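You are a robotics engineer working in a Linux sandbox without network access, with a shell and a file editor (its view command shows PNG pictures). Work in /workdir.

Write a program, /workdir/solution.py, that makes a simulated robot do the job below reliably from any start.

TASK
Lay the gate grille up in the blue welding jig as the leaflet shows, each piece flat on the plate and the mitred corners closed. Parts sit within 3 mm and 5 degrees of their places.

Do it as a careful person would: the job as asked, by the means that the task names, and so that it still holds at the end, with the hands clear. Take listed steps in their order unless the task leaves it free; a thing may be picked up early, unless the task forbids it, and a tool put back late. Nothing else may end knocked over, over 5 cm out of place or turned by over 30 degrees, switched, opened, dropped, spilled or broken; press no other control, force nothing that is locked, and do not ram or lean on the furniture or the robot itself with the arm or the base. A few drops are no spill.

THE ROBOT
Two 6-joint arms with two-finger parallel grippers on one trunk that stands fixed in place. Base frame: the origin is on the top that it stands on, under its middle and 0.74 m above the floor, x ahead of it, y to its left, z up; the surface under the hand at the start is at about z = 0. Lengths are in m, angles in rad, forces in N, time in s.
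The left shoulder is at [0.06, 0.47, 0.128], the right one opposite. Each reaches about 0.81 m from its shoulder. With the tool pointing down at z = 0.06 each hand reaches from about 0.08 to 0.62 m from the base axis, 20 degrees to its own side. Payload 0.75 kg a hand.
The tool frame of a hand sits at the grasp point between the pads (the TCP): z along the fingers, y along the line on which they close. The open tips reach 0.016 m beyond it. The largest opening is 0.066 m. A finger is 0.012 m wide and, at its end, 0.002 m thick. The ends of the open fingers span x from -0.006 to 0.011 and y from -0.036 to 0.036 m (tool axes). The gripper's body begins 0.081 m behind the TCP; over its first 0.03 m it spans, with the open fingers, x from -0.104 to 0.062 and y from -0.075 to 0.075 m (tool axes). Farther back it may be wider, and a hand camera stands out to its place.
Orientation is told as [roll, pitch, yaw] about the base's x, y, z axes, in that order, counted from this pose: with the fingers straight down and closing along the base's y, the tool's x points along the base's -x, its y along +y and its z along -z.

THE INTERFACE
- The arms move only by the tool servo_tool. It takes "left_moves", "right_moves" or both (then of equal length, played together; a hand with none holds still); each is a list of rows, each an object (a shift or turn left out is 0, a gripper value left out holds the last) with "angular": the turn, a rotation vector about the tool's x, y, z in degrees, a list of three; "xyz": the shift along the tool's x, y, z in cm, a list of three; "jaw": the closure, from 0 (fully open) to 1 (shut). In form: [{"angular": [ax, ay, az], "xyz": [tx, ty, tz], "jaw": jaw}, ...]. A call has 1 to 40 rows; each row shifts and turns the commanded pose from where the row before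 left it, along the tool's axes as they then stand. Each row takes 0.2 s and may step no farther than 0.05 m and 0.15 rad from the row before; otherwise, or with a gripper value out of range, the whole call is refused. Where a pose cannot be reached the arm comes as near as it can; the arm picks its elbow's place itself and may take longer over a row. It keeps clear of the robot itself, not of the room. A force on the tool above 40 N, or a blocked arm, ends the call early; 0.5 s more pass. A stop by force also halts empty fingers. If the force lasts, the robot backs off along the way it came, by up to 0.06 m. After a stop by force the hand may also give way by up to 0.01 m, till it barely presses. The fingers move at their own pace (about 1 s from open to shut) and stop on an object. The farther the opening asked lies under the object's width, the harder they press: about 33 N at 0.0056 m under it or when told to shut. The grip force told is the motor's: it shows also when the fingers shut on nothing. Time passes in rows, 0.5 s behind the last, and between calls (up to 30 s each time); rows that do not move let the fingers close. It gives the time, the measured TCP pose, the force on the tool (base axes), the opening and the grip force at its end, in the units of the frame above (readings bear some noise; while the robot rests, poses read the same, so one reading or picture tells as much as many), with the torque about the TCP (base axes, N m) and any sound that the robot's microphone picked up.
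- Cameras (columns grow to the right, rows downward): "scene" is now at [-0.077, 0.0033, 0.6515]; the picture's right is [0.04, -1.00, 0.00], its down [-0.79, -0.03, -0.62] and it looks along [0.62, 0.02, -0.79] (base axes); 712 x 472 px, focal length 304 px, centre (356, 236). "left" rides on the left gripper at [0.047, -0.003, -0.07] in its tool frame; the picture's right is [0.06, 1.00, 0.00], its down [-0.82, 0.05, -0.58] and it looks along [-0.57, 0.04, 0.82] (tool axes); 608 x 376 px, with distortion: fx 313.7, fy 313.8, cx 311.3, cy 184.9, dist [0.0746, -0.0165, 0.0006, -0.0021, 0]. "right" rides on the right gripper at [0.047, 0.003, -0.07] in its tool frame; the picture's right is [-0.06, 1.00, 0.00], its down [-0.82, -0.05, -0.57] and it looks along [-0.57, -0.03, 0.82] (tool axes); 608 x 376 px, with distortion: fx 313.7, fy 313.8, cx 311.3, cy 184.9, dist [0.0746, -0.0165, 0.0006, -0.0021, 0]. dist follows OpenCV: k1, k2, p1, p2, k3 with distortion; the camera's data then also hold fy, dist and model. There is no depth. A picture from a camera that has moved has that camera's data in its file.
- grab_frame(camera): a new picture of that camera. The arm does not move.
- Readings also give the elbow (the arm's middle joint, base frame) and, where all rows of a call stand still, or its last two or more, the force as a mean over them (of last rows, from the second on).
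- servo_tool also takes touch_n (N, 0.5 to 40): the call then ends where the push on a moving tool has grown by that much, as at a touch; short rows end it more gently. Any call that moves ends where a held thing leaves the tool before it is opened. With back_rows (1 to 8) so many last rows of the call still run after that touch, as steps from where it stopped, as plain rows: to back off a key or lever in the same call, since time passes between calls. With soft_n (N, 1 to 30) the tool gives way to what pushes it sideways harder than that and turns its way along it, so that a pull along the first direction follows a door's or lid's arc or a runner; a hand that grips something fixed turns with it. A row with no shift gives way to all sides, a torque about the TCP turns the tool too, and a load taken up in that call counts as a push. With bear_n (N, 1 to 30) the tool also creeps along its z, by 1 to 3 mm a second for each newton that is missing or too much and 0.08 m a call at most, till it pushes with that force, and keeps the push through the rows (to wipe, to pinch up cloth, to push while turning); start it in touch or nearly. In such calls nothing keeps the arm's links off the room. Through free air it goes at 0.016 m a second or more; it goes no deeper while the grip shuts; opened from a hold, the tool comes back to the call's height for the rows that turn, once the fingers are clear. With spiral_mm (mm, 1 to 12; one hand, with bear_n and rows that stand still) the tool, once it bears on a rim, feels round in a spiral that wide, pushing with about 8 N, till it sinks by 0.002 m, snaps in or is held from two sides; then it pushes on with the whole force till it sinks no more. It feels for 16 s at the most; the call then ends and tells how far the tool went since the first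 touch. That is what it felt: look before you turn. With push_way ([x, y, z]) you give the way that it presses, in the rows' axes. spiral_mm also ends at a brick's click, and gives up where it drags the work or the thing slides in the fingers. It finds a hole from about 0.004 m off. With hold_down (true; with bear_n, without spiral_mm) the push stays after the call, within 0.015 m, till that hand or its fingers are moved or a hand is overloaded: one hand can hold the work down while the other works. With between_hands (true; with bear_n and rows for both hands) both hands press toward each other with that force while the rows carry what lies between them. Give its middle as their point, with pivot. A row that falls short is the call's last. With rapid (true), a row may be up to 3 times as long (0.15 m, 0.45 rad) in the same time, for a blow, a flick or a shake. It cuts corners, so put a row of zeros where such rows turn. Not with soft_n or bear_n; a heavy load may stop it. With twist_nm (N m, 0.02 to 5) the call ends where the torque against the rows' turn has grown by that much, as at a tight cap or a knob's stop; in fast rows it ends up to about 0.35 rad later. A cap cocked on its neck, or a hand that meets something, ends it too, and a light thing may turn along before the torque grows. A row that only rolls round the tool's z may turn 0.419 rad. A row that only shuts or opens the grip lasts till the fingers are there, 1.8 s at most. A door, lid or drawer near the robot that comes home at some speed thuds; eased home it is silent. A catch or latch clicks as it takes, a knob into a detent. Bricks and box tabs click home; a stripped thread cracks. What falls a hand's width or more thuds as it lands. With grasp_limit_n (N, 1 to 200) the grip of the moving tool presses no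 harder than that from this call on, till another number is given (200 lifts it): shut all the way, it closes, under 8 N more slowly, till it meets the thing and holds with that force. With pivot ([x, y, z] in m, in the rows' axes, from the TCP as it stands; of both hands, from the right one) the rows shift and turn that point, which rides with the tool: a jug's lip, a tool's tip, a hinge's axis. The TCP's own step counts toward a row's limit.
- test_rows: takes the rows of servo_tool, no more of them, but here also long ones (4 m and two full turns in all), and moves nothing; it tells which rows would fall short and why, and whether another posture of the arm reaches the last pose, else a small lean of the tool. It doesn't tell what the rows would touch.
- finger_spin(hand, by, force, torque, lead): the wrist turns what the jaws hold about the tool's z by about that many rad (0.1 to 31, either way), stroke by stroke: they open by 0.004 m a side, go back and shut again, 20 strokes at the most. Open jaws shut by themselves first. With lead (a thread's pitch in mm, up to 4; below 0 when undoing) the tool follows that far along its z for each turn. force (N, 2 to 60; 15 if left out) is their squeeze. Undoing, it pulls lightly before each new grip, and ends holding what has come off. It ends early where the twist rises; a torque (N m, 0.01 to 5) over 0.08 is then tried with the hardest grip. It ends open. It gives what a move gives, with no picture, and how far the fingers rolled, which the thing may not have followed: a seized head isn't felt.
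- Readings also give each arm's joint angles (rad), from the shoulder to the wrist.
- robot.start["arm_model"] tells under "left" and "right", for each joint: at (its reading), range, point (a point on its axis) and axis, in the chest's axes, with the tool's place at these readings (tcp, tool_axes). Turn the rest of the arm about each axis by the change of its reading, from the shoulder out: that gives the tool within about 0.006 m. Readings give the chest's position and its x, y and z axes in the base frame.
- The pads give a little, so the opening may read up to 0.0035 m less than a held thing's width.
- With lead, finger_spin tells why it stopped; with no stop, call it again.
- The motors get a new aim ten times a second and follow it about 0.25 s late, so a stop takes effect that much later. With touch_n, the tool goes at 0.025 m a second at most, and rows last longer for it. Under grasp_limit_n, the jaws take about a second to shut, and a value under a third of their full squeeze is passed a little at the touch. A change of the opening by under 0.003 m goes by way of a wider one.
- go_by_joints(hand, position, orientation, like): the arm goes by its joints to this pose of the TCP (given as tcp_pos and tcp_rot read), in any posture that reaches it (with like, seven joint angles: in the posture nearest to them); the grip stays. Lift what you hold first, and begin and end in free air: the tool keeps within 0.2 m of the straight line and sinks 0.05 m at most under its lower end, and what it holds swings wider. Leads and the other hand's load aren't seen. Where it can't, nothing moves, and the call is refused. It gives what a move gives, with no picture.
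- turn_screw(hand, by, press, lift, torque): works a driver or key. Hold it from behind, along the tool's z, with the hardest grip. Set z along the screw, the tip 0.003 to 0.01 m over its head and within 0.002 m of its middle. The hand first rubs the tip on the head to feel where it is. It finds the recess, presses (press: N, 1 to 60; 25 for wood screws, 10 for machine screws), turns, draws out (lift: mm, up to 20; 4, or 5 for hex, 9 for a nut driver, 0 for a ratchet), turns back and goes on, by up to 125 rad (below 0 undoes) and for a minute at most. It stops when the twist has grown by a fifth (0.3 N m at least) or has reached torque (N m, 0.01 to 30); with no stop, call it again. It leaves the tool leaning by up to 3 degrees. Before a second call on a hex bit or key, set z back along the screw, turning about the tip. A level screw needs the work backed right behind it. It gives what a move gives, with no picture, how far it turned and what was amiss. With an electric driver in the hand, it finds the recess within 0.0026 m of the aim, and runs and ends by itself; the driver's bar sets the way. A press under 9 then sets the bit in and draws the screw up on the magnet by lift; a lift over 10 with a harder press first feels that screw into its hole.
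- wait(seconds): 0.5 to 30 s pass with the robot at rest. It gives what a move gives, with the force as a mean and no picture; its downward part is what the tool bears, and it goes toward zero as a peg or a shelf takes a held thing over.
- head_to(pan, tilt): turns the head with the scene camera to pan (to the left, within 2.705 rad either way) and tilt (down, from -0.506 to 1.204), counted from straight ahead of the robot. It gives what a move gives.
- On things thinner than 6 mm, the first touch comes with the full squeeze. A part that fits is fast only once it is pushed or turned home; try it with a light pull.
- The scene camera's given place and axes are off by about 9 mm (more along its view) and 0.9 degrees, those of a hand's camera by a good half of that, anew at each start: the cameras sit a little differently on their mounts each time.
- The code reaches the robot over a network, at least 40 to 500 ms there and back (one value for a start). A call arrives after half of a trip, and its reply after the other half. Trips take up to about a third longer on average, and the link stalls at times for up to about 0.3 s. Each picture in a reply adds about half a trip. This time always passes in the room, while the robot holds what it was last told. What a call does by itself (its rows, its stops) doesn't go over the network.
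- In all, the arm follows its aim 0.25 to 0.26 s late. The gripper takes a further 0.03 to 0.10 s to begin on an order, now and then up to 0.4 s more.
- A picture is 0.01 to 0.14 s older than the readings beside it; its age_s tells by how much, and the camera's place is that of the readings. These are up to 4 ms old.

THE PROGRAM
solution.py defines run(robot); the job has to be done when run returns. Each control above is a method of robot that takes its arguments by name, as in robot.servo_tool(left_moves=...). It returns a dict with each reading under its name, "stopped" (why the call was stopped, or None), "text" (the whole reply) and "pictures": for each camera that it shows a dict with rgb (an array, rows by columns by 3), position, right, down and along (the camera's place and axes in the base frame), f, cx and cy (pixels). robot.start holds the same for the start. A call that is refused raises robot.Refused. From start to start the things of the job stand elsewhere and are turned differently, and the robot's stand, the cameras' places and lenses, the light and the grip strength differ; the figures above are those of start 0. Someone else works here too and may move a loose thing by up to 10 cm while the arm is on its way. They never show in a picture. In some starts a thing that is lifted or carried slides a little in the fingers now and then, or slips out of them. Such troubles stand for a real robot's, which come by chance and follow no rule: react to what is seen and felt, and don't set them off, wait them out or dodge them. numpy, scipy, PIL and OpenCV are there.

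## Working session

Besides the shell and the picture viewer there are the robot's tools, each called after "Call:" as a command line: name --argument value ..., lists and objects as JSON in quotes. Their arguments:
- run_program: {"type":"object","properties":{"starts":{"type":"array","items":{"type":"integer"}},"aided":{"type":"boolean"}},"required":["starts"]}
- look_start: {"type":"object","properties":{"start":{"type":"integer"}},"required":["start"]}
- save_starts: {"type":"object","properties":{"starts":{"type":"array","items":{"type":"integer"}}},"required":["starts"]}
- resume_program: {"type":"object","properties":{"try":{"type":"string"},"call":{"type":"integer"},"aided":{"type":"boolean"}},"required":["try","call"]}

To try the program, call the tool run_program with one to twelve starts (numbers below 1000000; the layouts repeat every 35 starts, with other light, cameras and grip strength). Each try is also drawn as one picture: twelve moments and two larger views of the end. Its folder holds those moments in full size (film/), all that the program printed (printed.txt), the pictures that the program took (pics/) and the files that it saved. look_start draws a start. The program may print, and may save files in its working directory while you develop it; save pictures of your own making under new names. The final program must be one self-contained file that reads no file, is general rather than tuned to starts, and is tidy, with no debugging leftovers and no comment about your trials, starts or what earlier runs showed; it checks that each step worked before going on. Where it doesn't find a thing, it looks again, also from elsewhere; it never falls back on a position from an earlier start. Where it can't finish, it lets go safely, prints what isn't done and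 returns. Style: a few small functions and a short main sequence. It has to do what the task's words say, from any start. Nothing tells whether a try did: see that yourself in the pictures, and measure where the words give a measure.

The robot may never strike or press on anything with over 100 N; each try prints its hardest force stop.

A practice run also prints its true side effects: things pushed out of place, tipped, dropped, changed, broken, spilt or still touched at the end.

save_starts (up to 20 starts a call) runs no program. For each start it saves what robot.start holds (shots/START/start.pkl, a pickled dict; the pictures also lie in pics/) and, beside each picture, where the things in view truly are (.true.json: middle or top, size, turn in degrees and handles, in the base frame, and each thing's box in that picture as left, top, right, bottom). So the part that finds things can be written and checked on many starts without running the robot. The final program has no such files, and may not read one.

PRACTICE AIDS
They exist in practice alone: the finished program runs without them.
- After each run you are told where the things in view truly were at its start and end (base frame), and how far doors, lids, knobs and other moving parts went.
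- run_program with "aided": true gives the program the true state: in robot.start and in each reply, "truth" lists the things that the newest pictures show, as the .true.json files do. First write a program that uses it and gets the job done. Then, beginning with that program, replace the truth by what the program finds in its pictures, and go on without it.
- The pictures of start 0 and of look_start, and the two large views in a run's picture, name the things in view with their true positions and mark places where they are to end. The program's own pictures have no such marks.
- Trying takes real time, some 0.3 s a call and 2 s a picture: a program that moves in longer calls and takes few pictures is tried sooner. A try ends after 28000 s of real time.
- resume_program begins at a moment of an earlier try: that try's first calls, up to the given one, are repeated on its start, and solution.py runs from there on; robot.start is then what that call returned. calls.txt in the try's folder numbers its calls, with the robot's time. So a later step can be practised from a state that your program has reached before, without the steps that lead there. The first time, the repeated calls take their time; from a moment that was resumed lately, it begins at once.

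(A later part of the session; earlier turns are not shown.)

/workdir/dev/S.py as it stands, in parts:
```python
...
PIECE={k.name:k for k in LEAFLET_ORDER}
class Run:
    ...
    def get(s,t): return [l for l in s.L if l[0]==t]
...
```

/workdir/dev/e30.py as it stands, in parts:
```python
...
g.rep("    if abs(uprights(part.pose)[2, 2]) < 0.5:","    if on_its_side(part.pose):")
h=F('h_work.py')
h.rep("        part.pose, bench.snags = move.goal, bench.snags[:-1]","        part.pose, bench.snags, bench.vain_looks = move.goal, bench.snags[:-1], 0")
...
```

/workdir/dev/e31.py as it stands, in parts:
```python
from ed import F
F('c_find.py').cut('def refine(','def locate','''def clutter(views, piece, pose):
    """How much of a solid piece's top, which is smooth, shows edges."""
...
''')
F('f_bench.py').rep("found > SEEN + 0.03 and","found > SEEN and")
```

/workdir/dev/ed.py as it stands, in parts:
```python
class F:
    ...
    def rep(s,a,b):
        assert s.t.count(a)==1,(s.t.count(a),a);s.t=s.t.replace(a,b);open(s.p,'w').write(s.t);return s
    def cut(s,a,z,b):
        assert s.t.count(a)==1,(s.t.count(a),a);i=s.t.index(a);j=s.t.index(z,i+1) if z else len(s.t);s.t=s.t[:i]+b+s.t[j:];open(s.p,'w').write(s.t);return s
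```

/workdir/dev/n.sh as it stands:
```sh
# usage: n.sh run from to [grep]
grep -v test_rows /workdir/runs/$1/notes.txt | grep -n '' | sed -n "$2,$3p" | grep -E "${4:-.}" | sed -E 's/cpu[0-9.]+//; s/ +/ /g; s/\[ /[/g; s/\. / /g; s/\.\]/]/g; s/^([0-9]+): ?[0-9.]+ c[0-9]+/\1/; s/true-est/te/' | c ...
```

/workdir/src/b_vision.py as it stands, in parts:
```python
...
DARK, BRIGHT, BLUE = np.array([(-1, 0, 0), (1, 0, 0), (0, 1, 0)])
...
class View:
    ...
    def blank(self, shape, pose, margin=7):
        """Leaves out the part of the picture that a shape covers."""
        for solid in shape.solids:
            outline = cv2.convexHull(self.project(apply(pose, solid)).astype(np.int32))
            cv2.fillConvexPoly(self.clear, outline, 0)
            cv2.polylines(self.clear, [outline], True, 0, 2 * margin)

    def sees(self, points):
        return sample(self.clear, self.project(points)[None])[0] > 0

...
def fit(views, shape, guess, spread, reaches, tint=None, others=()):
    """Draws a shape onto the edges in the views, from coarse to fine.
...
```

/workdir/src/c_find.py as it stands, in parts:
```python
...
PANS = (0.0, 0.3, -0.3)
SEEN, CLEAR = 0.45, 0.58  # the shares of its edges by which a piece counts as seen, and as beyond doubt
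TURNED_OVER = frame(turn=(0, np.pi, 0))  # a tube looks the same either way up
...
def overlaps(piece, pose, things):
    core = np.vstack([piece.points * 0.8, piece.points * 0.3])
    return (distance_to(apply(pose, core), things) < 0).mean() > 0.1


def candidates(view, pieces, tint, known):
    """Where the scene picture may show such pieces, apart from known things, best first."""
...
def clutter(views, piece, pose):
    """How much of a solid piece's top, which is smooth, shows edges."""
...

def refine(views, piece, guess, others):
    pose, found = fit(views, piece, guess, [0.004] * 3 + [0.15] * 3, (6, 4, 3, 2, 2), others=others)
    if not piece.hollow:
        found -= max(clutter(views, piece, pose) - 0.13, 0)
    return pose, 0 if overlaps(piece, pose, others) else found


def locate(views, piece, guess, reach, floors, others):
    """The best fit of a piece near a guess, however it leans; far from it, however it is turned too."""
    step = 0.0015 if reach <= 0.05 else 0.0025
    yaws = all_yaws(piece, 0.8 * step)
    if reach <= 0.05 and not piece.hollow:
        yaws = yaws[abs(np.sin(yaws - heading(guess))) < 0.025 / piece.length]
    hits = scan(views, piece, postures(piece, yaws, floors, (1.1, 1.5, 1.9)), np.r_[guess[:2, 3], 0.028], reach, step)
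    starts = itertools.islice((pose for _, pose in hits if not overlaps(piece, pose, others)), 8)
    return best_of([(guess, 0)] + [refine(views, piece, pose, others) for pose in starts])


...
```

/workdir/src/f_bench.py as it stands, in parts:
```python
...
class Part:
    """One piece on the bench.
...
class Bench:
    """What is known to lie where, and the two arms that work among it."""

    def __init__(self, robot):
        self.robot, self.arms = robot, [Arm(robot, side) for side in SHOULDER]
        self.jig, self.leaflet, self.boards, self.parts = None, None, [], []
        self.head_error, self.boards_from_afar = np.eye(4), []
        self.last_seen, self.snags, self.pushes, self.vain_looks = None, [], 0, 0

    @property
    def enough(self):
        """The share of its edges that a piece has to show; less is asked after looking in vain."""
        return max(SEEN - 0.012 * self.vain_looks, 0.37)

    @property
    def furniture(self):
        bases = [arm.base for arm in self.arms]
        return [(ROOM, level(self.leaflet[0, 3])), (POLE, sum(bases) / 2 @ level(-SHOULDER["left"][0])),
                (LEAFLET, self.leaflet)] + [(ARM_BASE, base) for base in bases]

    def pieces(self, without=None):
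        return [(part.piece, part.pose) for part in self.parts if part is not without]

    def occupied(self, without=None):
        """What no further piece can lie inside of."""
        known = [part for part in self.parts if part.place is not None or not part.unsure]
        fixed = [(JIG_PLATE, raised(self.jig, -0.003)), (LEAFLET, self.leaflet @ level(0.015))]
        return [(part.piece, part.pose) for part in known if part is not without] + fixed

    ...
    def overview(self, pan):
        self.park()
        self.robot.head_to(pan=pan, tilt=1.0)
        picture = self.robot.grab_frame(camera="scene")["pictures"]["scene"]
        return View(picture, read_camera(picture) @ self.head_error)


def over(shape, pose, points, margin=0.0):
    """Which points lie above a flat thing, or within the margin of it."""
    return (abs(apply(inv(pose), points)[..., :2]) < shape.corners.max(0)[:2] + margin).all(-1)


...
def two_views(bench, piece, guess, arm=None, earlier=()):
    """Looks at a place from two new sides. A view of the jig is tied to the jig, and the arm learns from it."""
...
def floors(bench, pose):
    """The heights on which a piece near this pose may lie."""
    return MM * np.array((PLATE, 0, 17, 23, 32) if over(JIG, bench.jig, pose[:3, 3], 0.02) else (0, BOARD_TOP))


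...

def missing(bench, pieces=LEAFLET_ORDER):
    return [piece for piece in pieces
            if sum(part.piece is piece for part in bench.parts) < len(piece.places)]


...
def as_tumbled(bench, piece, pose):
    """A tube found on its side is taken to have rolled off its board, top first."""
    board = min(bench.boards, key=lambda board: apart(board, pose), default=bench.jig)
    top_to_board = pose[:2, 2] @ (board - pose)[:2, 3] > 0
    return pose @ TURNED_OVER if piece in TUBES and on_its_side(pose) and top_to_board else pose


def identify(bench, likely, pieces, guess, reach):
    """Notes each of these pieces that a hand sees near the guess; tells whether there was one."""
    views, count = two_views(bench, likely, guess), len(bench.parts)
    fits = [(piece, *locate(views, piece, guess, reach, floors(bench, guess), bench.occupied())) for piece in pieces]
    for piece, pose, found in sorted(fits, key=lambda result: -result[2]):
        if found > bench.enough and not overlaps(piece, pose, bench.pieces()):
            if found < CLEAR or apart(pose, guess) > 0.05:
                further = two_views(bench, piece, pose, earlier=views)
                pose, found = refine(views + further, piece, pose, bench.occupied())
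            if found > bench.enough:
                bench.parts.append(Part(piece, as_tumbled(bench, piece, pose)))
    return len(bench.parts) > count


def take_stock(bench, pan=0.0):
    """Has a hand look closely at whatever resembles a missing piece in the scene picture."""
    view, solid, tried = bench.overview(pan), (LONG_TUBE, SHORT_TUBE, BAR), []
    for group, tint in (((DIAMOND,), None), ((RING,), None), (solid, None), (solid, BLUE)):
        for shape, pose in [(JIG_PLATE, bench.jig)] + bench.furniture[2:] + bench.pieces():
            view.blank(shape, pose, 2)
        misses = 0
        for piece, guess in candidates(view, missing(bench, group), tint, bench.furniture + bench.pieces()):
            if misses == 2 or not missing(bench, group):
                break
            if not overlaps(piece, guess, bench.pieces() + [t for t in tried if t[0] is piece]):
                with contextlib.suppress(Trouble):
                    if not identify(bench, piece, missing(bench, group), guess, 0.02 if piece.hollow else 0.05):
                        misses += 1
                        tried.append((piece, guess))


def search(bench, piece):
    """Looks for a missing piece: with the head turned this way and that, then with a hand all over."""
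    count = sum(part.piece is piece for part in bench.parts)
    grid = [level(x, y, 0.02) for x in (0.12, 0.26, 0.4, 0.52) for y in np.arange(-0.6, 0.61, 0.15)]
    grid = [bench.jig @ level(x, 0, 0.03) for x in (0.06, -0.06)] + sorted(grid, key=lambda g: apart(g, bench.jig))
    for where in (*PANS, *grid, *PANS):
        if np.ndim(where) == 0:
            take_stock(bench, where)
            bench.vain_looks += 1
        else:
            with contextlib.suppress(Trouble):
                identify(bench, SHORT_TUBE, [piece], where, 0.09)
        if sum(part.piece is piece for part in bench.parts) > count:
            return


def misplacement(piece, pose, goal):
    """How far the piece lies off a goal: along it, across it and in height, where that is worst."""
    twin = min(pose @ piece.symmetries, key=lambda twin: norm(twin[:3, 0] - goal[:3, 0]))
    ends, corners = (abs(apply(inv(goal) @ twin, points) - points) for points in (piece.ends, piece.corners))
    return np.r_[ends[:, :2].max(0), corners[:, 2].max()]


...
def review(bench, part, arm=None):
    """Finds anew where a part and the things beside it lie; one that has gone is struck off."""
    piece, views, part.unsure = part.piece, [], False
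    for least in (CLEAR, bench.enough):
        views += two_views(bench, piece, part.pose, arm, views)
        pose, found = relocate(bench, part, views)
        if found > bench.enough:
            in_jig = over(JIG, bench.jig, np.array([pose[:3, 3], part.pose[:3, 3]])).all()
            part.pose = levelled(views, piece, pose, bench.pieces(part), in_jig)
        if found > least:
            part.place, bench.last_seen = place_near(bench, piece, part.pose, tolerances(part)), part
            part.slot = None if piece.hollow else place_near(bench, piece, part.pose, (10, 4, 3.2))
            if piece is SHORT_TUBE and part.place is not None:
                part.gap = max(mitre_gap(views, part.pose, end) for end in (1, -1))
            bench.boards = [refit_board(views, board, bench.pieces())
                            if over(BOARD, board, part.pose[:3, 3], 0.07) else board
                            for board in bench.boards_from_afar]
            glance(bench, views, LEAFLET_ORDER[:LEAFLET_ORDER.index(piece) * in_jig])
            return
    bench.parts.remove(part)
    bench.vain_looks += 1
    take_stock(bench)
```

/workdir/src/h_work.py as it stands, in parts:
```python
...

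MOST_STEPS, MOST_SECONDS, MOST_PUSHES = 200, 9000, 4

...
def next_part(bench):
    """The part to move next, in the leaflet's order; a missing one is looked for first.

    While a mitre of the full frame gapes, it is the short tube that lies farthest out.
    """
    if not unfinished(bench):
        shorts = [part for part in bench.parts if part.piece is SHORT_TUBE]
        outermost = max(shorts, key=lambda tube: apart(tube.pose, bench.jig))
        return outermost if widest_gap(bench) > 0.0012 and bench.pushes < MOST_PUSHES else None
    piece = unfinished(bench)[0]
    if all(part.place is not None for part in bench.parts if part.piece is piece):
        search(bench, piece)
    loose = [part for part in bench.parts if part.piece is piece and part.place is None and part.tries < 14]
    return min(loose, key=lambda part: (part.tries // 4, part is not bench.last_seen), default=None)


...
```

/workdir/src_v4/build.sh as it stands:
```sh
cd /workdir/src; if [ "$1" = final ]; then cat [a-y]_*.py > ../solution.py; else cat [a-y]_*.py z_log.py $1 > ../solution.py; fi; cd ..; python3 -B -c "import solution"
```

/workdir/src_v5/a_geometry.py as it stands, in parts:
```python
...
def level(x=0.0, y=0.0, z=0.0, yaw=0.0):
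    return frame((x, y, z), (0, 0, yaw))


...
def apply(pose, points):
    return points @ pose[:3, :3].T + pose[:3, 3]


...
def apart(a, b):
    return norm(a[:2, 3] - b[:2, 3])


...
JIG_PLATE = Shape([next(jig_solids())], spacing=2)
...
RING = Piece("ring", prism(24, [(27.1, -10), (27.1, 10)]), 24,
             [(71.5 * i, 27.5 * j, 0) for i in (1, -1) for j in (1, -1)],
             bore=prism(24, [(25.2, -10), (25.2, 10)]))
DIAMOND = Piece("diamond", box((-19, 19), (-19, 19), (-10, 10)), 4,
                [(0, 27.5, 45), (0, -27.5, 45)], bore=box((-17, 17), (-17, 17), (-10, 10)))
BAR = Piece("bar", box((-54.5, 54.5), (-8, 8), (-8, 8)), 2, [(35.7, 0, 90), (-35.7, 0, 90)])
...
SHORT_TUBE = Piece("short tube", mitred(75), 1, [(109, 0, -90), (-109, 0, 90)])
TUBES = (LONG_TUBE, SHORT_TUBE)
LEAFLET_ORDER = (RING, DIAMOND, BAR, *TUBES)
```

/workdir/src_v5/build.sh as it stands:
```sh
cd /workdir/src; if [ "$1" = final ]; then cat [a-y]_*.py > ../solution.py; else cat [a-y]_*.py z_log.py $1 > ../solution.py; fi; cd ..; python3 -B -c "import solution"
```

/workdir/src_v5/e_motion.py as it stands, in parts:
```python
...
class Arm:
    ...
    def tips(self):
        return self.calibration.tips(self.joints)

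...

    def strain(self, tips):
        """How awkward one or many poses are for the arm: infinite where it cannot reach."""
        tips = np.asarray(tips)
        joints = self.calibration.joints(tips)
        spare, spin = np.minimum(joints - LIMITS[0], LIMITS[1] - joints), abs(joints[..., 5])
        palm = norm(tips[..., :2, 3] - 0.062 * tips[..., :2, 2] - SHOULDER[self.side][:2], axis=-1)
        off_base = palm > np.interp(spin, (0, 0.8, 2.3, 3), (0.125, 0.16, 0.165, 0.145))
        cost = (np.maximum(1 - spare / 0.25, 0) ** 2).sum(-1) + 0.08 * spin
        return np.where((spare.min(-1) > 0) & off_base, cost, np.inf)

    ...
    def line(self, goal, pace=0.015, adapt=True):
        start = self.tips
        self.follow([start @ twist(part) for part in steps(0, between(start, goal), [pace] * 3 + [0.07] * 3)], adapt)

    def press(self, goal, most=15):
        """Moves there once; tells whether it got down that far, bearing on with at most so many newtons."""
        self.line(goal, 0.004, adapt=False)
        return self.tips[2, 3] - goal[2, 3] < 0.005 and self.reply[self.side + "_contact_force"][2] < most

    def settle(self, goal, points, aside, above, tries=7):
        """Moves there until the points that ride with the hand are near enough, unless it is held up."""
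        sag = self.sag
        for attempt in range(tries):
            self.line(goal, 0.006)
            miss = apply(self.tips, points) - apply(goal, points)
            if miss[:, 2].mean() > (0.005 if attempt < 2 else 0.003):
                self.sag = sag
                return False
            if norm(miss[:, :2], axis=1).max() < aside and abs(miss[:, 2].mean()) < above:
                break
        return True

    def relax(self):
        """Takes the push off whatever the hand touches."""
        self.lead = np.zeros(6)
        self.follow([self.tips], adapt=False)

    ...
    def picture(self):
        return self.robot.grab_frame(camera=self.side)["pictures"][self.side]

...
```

```bash
cd /workdir/dev; cat > e32.py <<'E'
from ed import F
c=F('c_find.py')
c.rep("SEEN, CLEAR = 0.45, 0.58","SEEN, CLEAR = 0.47, 0.58")
c.cut('def refine(','def locate','''def refine(views, piece, guess, others):
    """The piece's pose near the guess and how well it is seen; with an end out of sight, a doubt stays."""
    pose, found = fit(views, piece, guess, [0.004] * 3 + [0.15] * 3, (6, 4, 3, 2, 2), others=others)
    if not piece.hollow:
        in_sight = np.any([view.sees(apply(pose, piece.points)) for view in views], axis=0)
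        whole = all(in_sight[piece.zones == end].mean() > 0.6 for end in (0, 2))
        found = min(found - max(clutter(views, piece, pose) - 0.13, 0), 1 if whole else CLEAR)
    return pose, 0 if overlaps(piece, pose, others) else found


''')
F('a_geometry.py').rep('''LEAFLET_ORDER = (RING, DIAMOND, BAR, *TUBES)''','''SOLIDS = (*TUBES, BAR)
LEAFLET_ORDER = (RING, DIAMOND, BAR, *TUBES)''')
f=F('f_bench.py')
f.rep('''
    @property
    def enough(self):
        """The share of its edges that a piece has to show; less is asked after looking in vain."""
        return max(SEEN - 0.012 * self.vain_looks, 0.37)
''','')
f.rep("self.pushes, self.vain_looks = None","self.pushes, self.searches = None")
f.rep('''    def pieces(self, without=None):''','''    def enough(self, piece):
        """The share of its edges that a piece has to show; less is asked the longer the search goes on."""
        return max(SEEN - 0.008 * self.searches, 0.41) - 0.06 * piece.hollow

    def pieces(self, without=None):''')
f.cut('def identify(','def misplacement','''def identify(bench, likely, pieces, guess, reach):
    """Notes each of these pieces that a hand sees near the guess; tells whether there was one."""
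    views, count = two_views(bench, likely, guess), len(bench.parts)
    fits = [(piece, *locate(views, piece, guess, reach, floors(bench, guess), bench.occupied())) for piece in pieces]
    for piece, pose, found in sorted(fits, key=lambda result: -result[2]):
        if found > bench.enough(piece) and not overlaps(piece, pose, bench.pieces()):
            if found <= CLEAR or apart(pose, guess) > 0.05:
                further = two_views(bench, piece, pose, earlier=views)
                pose, found = refine(views + further, piece, pose, bench.occupied())
            if found > bench.enough(piece):
                bench.parts.append(Part(piece, as_tumbled(bench, piece, pose)))
    return len(bench.parts) > count


def take_stock(bench, pan=0.0):
    """Has a hand look closely at whatever resembles a missing piece in the scene picture."""
    view, tried = bench.overview(pan), []
    for group, tint in (((DIAMOND,), None), ((RING,), None), (SOLIDS, None), (SOLIDS, BLUE)):
        for shape, pose in [(JIG_PLATE, bench.jig)] + bench.furniture[2:] + bench.pieces():
            view.blank(shape, pose, 2)
        patience = min(2 + bench.searches // 3, 5)
        for piece, guess in candidates(view, missing(bench, group), tint, bench.furniture + bench.pieces()):
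            if not patience or not missing(bench, group):
                break
            if not overlaps(piece, guess, bench.pieces() + [t for t in tried if t[0] is piece]):
                with contextlib.suppress(Trouble):
                    if not identify(bench, piece, group, guess, 0.02 if piece.hollow else 0.05):
                        patience -= 1
                        tried.append((piece, guess))
    bench.searches += 1


def search(bench, piece):
    """Looks for a missing piece: with the head turned this way and that, among the loose parts, and all over."""
    grid = [level(x, y, 0.02) for x in (0.12, 0.26, 0.4, 0.52) for y in np.arange(-0.6, 0.61, 0.15)]
    grid = [bench.jig @ level(x, 0, 0.03) for x in (0.06, -0.06)] + sorted(grid, key=lambda g: apart(g, bench.jig))
    from_afar = [(take_stock, pan) for pan in PANS]
    mistaken = [(review, part) for part in bench.parts if part.place is None]
    close_up = [(identify, SHORT_TUBE, [piece] if piece.hollow else SOLIDS, spot, 0.09) for spot in grid]
    for look, *arguments in from_afar + close_up[:2] + mistaken + close_up[2:] + from_afar * 2:
        with contextlib.suppress(Trouble):
            look(bench, *arguments)
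        if loose(bench, piece):
            return


''')
f.rep('''def missing(bench''','''def loose(bench, piece):
    return [part for part in bench.parts if part.piece is piece and part.place is None]


def missing(bench''')
f.rep("(CLEAR, bench.enough):","(CLEAR, bench.enough(piece)):").rep("        if found > bench.enough:\n","        if found > bench.enough(piece):\n")
f.rep("    bench.vain_looks += 1\n","")
h=F('h_work.py')
h.rep("bench.vain_looks","bench.searches")
h.rep('''    if all(part.place is not None for part in bench.parts if part.piece is piece):
        search(bench, piece)
    loose = [part for part in bench.parts if part.piece is piece and part.place is None and part.tries < 14]
    return min(loose, key=''','''    if not loose(bench, piece):
        search(bench, piece)
    hopeful = [part for part in loose(bench, piece) if part.tries < MOST_TRIES]
    return min(hopeful, key=''')
h.rep("MOST_STEPS, MOST_SECONDS, MOST_PUSHES = 200, 9000, 4","MOST_STEPS, MOST_SECONDS, MOST_TRIES, MOST_PUSHES = 200, 9000, 14, 4")
E
python3 e32.py; cd ..; sh src/build.sh; python3 -c "import solution"; cd dev; cat > c12.py <<'E'
from S import *
import collections
n=collections.Counter()
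for run in sys.argv[1:]:
    R=Run(run)
    for _,name,before,views,pose,others in R.get('review'):
        k=PIECE[name]
        if k.hollow or len(views)>2: continue
        V=[R.view(pk) for pk in views[:2]]
        s=np.any([v.sees(apply(pose,k.points)) for v in V],0);m=min(s[k.zones==e].mean() for e in (0,2))
        n[name,m>.6]+=1
print(n)
R=Run('021_start324')
for r in R.get('inspect')[6:12]:
    V=[R.view(pk) for pk in r[3]];O=[(PIECE[n],T) for n,T in r[5][:-1]]
    print([('%s %.2f'%(k.name,locate(V,k,r[2],.05,np.array([0,.015]),O)[1])) for k in SOLIDS])
E
OMP_NUM_THREADS=1 timeout 550 python3 c12.py 021_start301 021_start330 021_start342 021_start346 021_start318
```

```text
Counter({('long tube', np.True_): 65, ('short tube', np.True_): 55, ('bar', np.True_): 26})
['long tube 0.58', 'short tube 0.82', 'bar 0.25']
['long tube 0.75', 'short tube 0.32', 'bar 0.13']
['long tube 0.17', 'short tube 0.42', 'bar 0.73']
['long tube 0.58', 'short tube 0.70', 'bar 0.32']
['long tube 0.27', 'short tube 0.32', 'bar 0.77']
['long tube 0.81', 'short tube 0.39', 'bar 0.23']
```

```bash
cd /workdir; sh dev/n.sh 021_start301 1 3000 | grep -B3 -A4 'TROUBLE' | cut -c1-150 | head -20; echo;  sh dev/n.sh 021_start317 1 3000 | grep -B6 -A4 'TROUBLE' | cut -c1-150 | head -20; echo; sh dev/n.sh 021_start319 1 3000 | grep -v -E 'sight|glance' | grep -B7 -A2 'TROUBLE' | cut -c1-150 | head -50
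```

```text
189 p107 review bar place 1 0.73 jig [-35.4 1.1 19.7] y-90.1 t0.0 te [-0.9 0.4 0.3] tilt 0
190 p109 review bar place None 0.61 jig [-187.4 -4 22.4] y57.1 t0.0 te [-0.3 0.5 0.6] tilt 0
191 p109 PLAN bar left [359.3 -77.4 22.4] y147.1 t0.0 -> [355.3 145.8 20 ] y180.0 t0.0 grasp [0 0 3 0 11 0] lean 0.0 
192 p109 TROUBLE there is no way to the bar
193 p111 review bar place None 0.58 jig [-187.5 -4.1 22.4] y57.2 t0.0 te [-0.2 0.5 0.6] tilt 0
194 p111 PLAN bar left [359.4 -77.4 22.4] y-32.8 t0.0 -> [355.3 145.8 20 ] y180.0 t0.0 grasp [-48 0 -2 0 -23 0] lean 0.0 
195 p112 look [-0.3 -0.7 -0.1] 0.64 te [0.5 0.2 0.6] tilt 0
196 p112 settle z39 n2 [0.7 -0.7 0.1] F [-2 4 0]

131 p88 review bar place None 0.77 jig [-443.8 -137 7.8] y-15.5 t0.0 te [0.8 0.2 0.2] tilt 0
132 p88 PLAN bar right [415.6 -380.3 7.8] y74.4 t0.0 -> [278.7 27.8 20 ] y-0.0 t0.0 grasp [0 0 -2 0 -0 0] lean 0.0 
133 p89 look [-0.2 0.3 -0.1] 0.67 te [0.9 -0.1 0.3] tilt 0
134 p89 settle z24 n1 [0.5 -0 -0 ] F [-0 -0 2]
135 p89 press z12 n1 [0.3 -0.3 0.1] F [-0 0 2]
136 p89 settle z5 n1 [0.3 0.1 -0.5] F [1 0 2]
137 p89 TROUBLE the fingers did not close on the bar
138 p96 inspect True bar 0.75 [467.8 -308.5 7.3] y74.7 t0.4
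139 p96 review bar LOST 0.27 0.03 jig [-443.9 -136.7 7.7] y-15.7 t0.1 te [84.3 -30.7 0.4] tilt 0
140 p98 review bar place None 0.74 jig [-467.3 -27.8 16.1] y37.7 t9.5 te [0.1 -0.3 -0.2] tilt 10
141 p98 PLAN bar right [306.4 -403.7 16.1] y-52.4 t9.5 -> [278.7 27.8 20 ] y-0.0 t0.0 grasp [0 0 -2 0 -0 0] lean 0.0 

77 p61 settle z33 n1 [-0.6 0.1 0.1] F [0 0 0]
78 p61 settle z26 n3 BLOCKED [-2.6 -0 -3.1] F [1 4 -1]
79 p62 check 0.61 [0 -0 -0 -0 0 -0] te [0.5 -0.5 1.2] tilt 1
80 p63 check 0.62 [0 0 -0 -0 -0 -0] te [0.3 -0.9 1.3] tilt 1
82 p63 settle z43 n3 [-0.3 0.7 0.1] F [3 6 -0]
83 p63 settle z33 n5 [0.2 -0.3 0.5] F [4 7 -1]
84 p63 settle z26 n3 BLOCKED [-1.7 0.6 -4 ] F [1 4 -1]
85 p63 TROUBLE the ring does not go into its place
86 p64 check 0.60 [0.5 -0.1 0.6 -0 -1.1 -0 ] te [0.6 -0.8 0.8] tilt 1
87 p65 check 0.60 [0.1 -0 -0.5 -0 0.3 -0 ] te [0.2 -0 -0.4] tilt 0
--
300 p140 press z1 n1 BLOCKED [-0.2 -0 -4 ] F [-1 3 15]
301 p142 review short tube place None 0.67 jig [63.4 158.8 8.7] y-0.0 t0.0 te [0.6 0.2 1.3] tilt 0
302 p142 PLAN short tube right [178.7 81.9 8.7] y90.4 t0.0 -> [338.7 -89.4 22 ] y-179.6 t0.0 grasp [0 0 1 0 -0 0] lean 0.0 
303 p143 look [-0.1 -0.1 -0 ] 0.86 te [0.7 0.4 1.3] tilt 0
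304 p143 settle z29 n1 [0.2 0.8 0.1] F [0 1 1]
305 p143 press z17 n1 [-0.2 0.7 -2.8] F [-2 -1 12]
306 p143 settle z10 n1 BLOCKED [-1.7 0.2 -9.7] F [-1 -2 17]
307 p143 TROUBLE the fingers do not get down beside the short tube
311 p145 review short tube place 0 0.79 jig [109.5 -0.8 21.7] y-89.9 t0.0 gap1.1 te [-0.8 0.5 0.3] tilt 0
315 p147 review long tube place 0 0.76 jig [1 65.4 21.7] y0.1 t0.0 te [-1 -0.4 0.3] tilt 0
--
333 p154 press z1 n1 BLOCKED [-0.5 0.6 -4.5] F [-1 4 15]
334 p156 review short tube place None 0.67 jig [59.2 137.5 8.8] y0.2 t0.0 te [-0.2 -0.5 1.2] tilt 0
335 p156 PLAN short tube right [200 77.9 8.8] y90.6 t0.0 -> [338.7 -89.4 22 ] y-179.6 t0.0 grasp [0 0 1 0 -0 0] lean 0.0 
336 p157 look [-0.1 -0 -0 ] 0.84 te [-0.1 -0.5 1.3] tilt 0
337 p157 settle z29 n1 [1.2 1.6 1.4] F [0 0 2]
338 p157 press z17 n1 [0.9 1.7 2.5] F [-1 2 2]
339 p157 settle z10 n3 BLOCKED [-2.5 0.9 -3.5] F [-0 1 -2]
340 p157 TROUBLE the fingers do not get down beside the short tube
344 p159 review short tube place 0 0.79 jig [109.5 -0.8 21.7] y-89.9 t0.0 gap1.1 te [-0.8 0.6 0.3] tilt 0
348 p161 review long tube place 0 0.76 jig [1.1 65.4 21.7] y0.1 t0.0 te [-1.1 -0.4 0.3] tilt 0
```

```bash
cd /workdir/dev; cat > e33.py <<'E'
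from ed import F
e=F('e_motion.py')
e.cut('    def press(self','    def relax','''    def press(self, goal, most=15):
        """Moves there once; tells whether it got down that far, bearing on with at most so many newtons."""
        self.line(goal, 0.004, adapt=False)
        return self.tips[2, 3] - goal[2, 3] < 0.005 and self.bearing_force < most

    def settle(self, goal, points, aside, above, tries=7):
        """Moves there until the points that ride with the hand are near enough, unless it is held up."""
        sag = self.sag
        for attempt in range(tries):
            self.line(goal, 0.006)
            miss = apply(self.tips, points) - apply(goal, points)
            strict = attempt == tries - 1 or attempt >= 2 and self.bearing_force > 3
            if miss[:, 2].mean() > (0.003 if strict else 0.005):
                self.sag = sag
                return False
            if norm(miss[:, :2], axis=1).max() < aside and abs(miss[:, 2].mean()) < above:
                break
        return True

''')
e.rep('''    def strain(self''','''    @property
    def bearing_force(self):
        return self.reply[self.side + "_contact_force"][2]

    def strain(self''')
E
python3 e33.py; cd ..; sh src/build.sh; python3 -c "import solution"; rm -rf src_v6; cp -r src src_v6
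```

```text
(no output)
```

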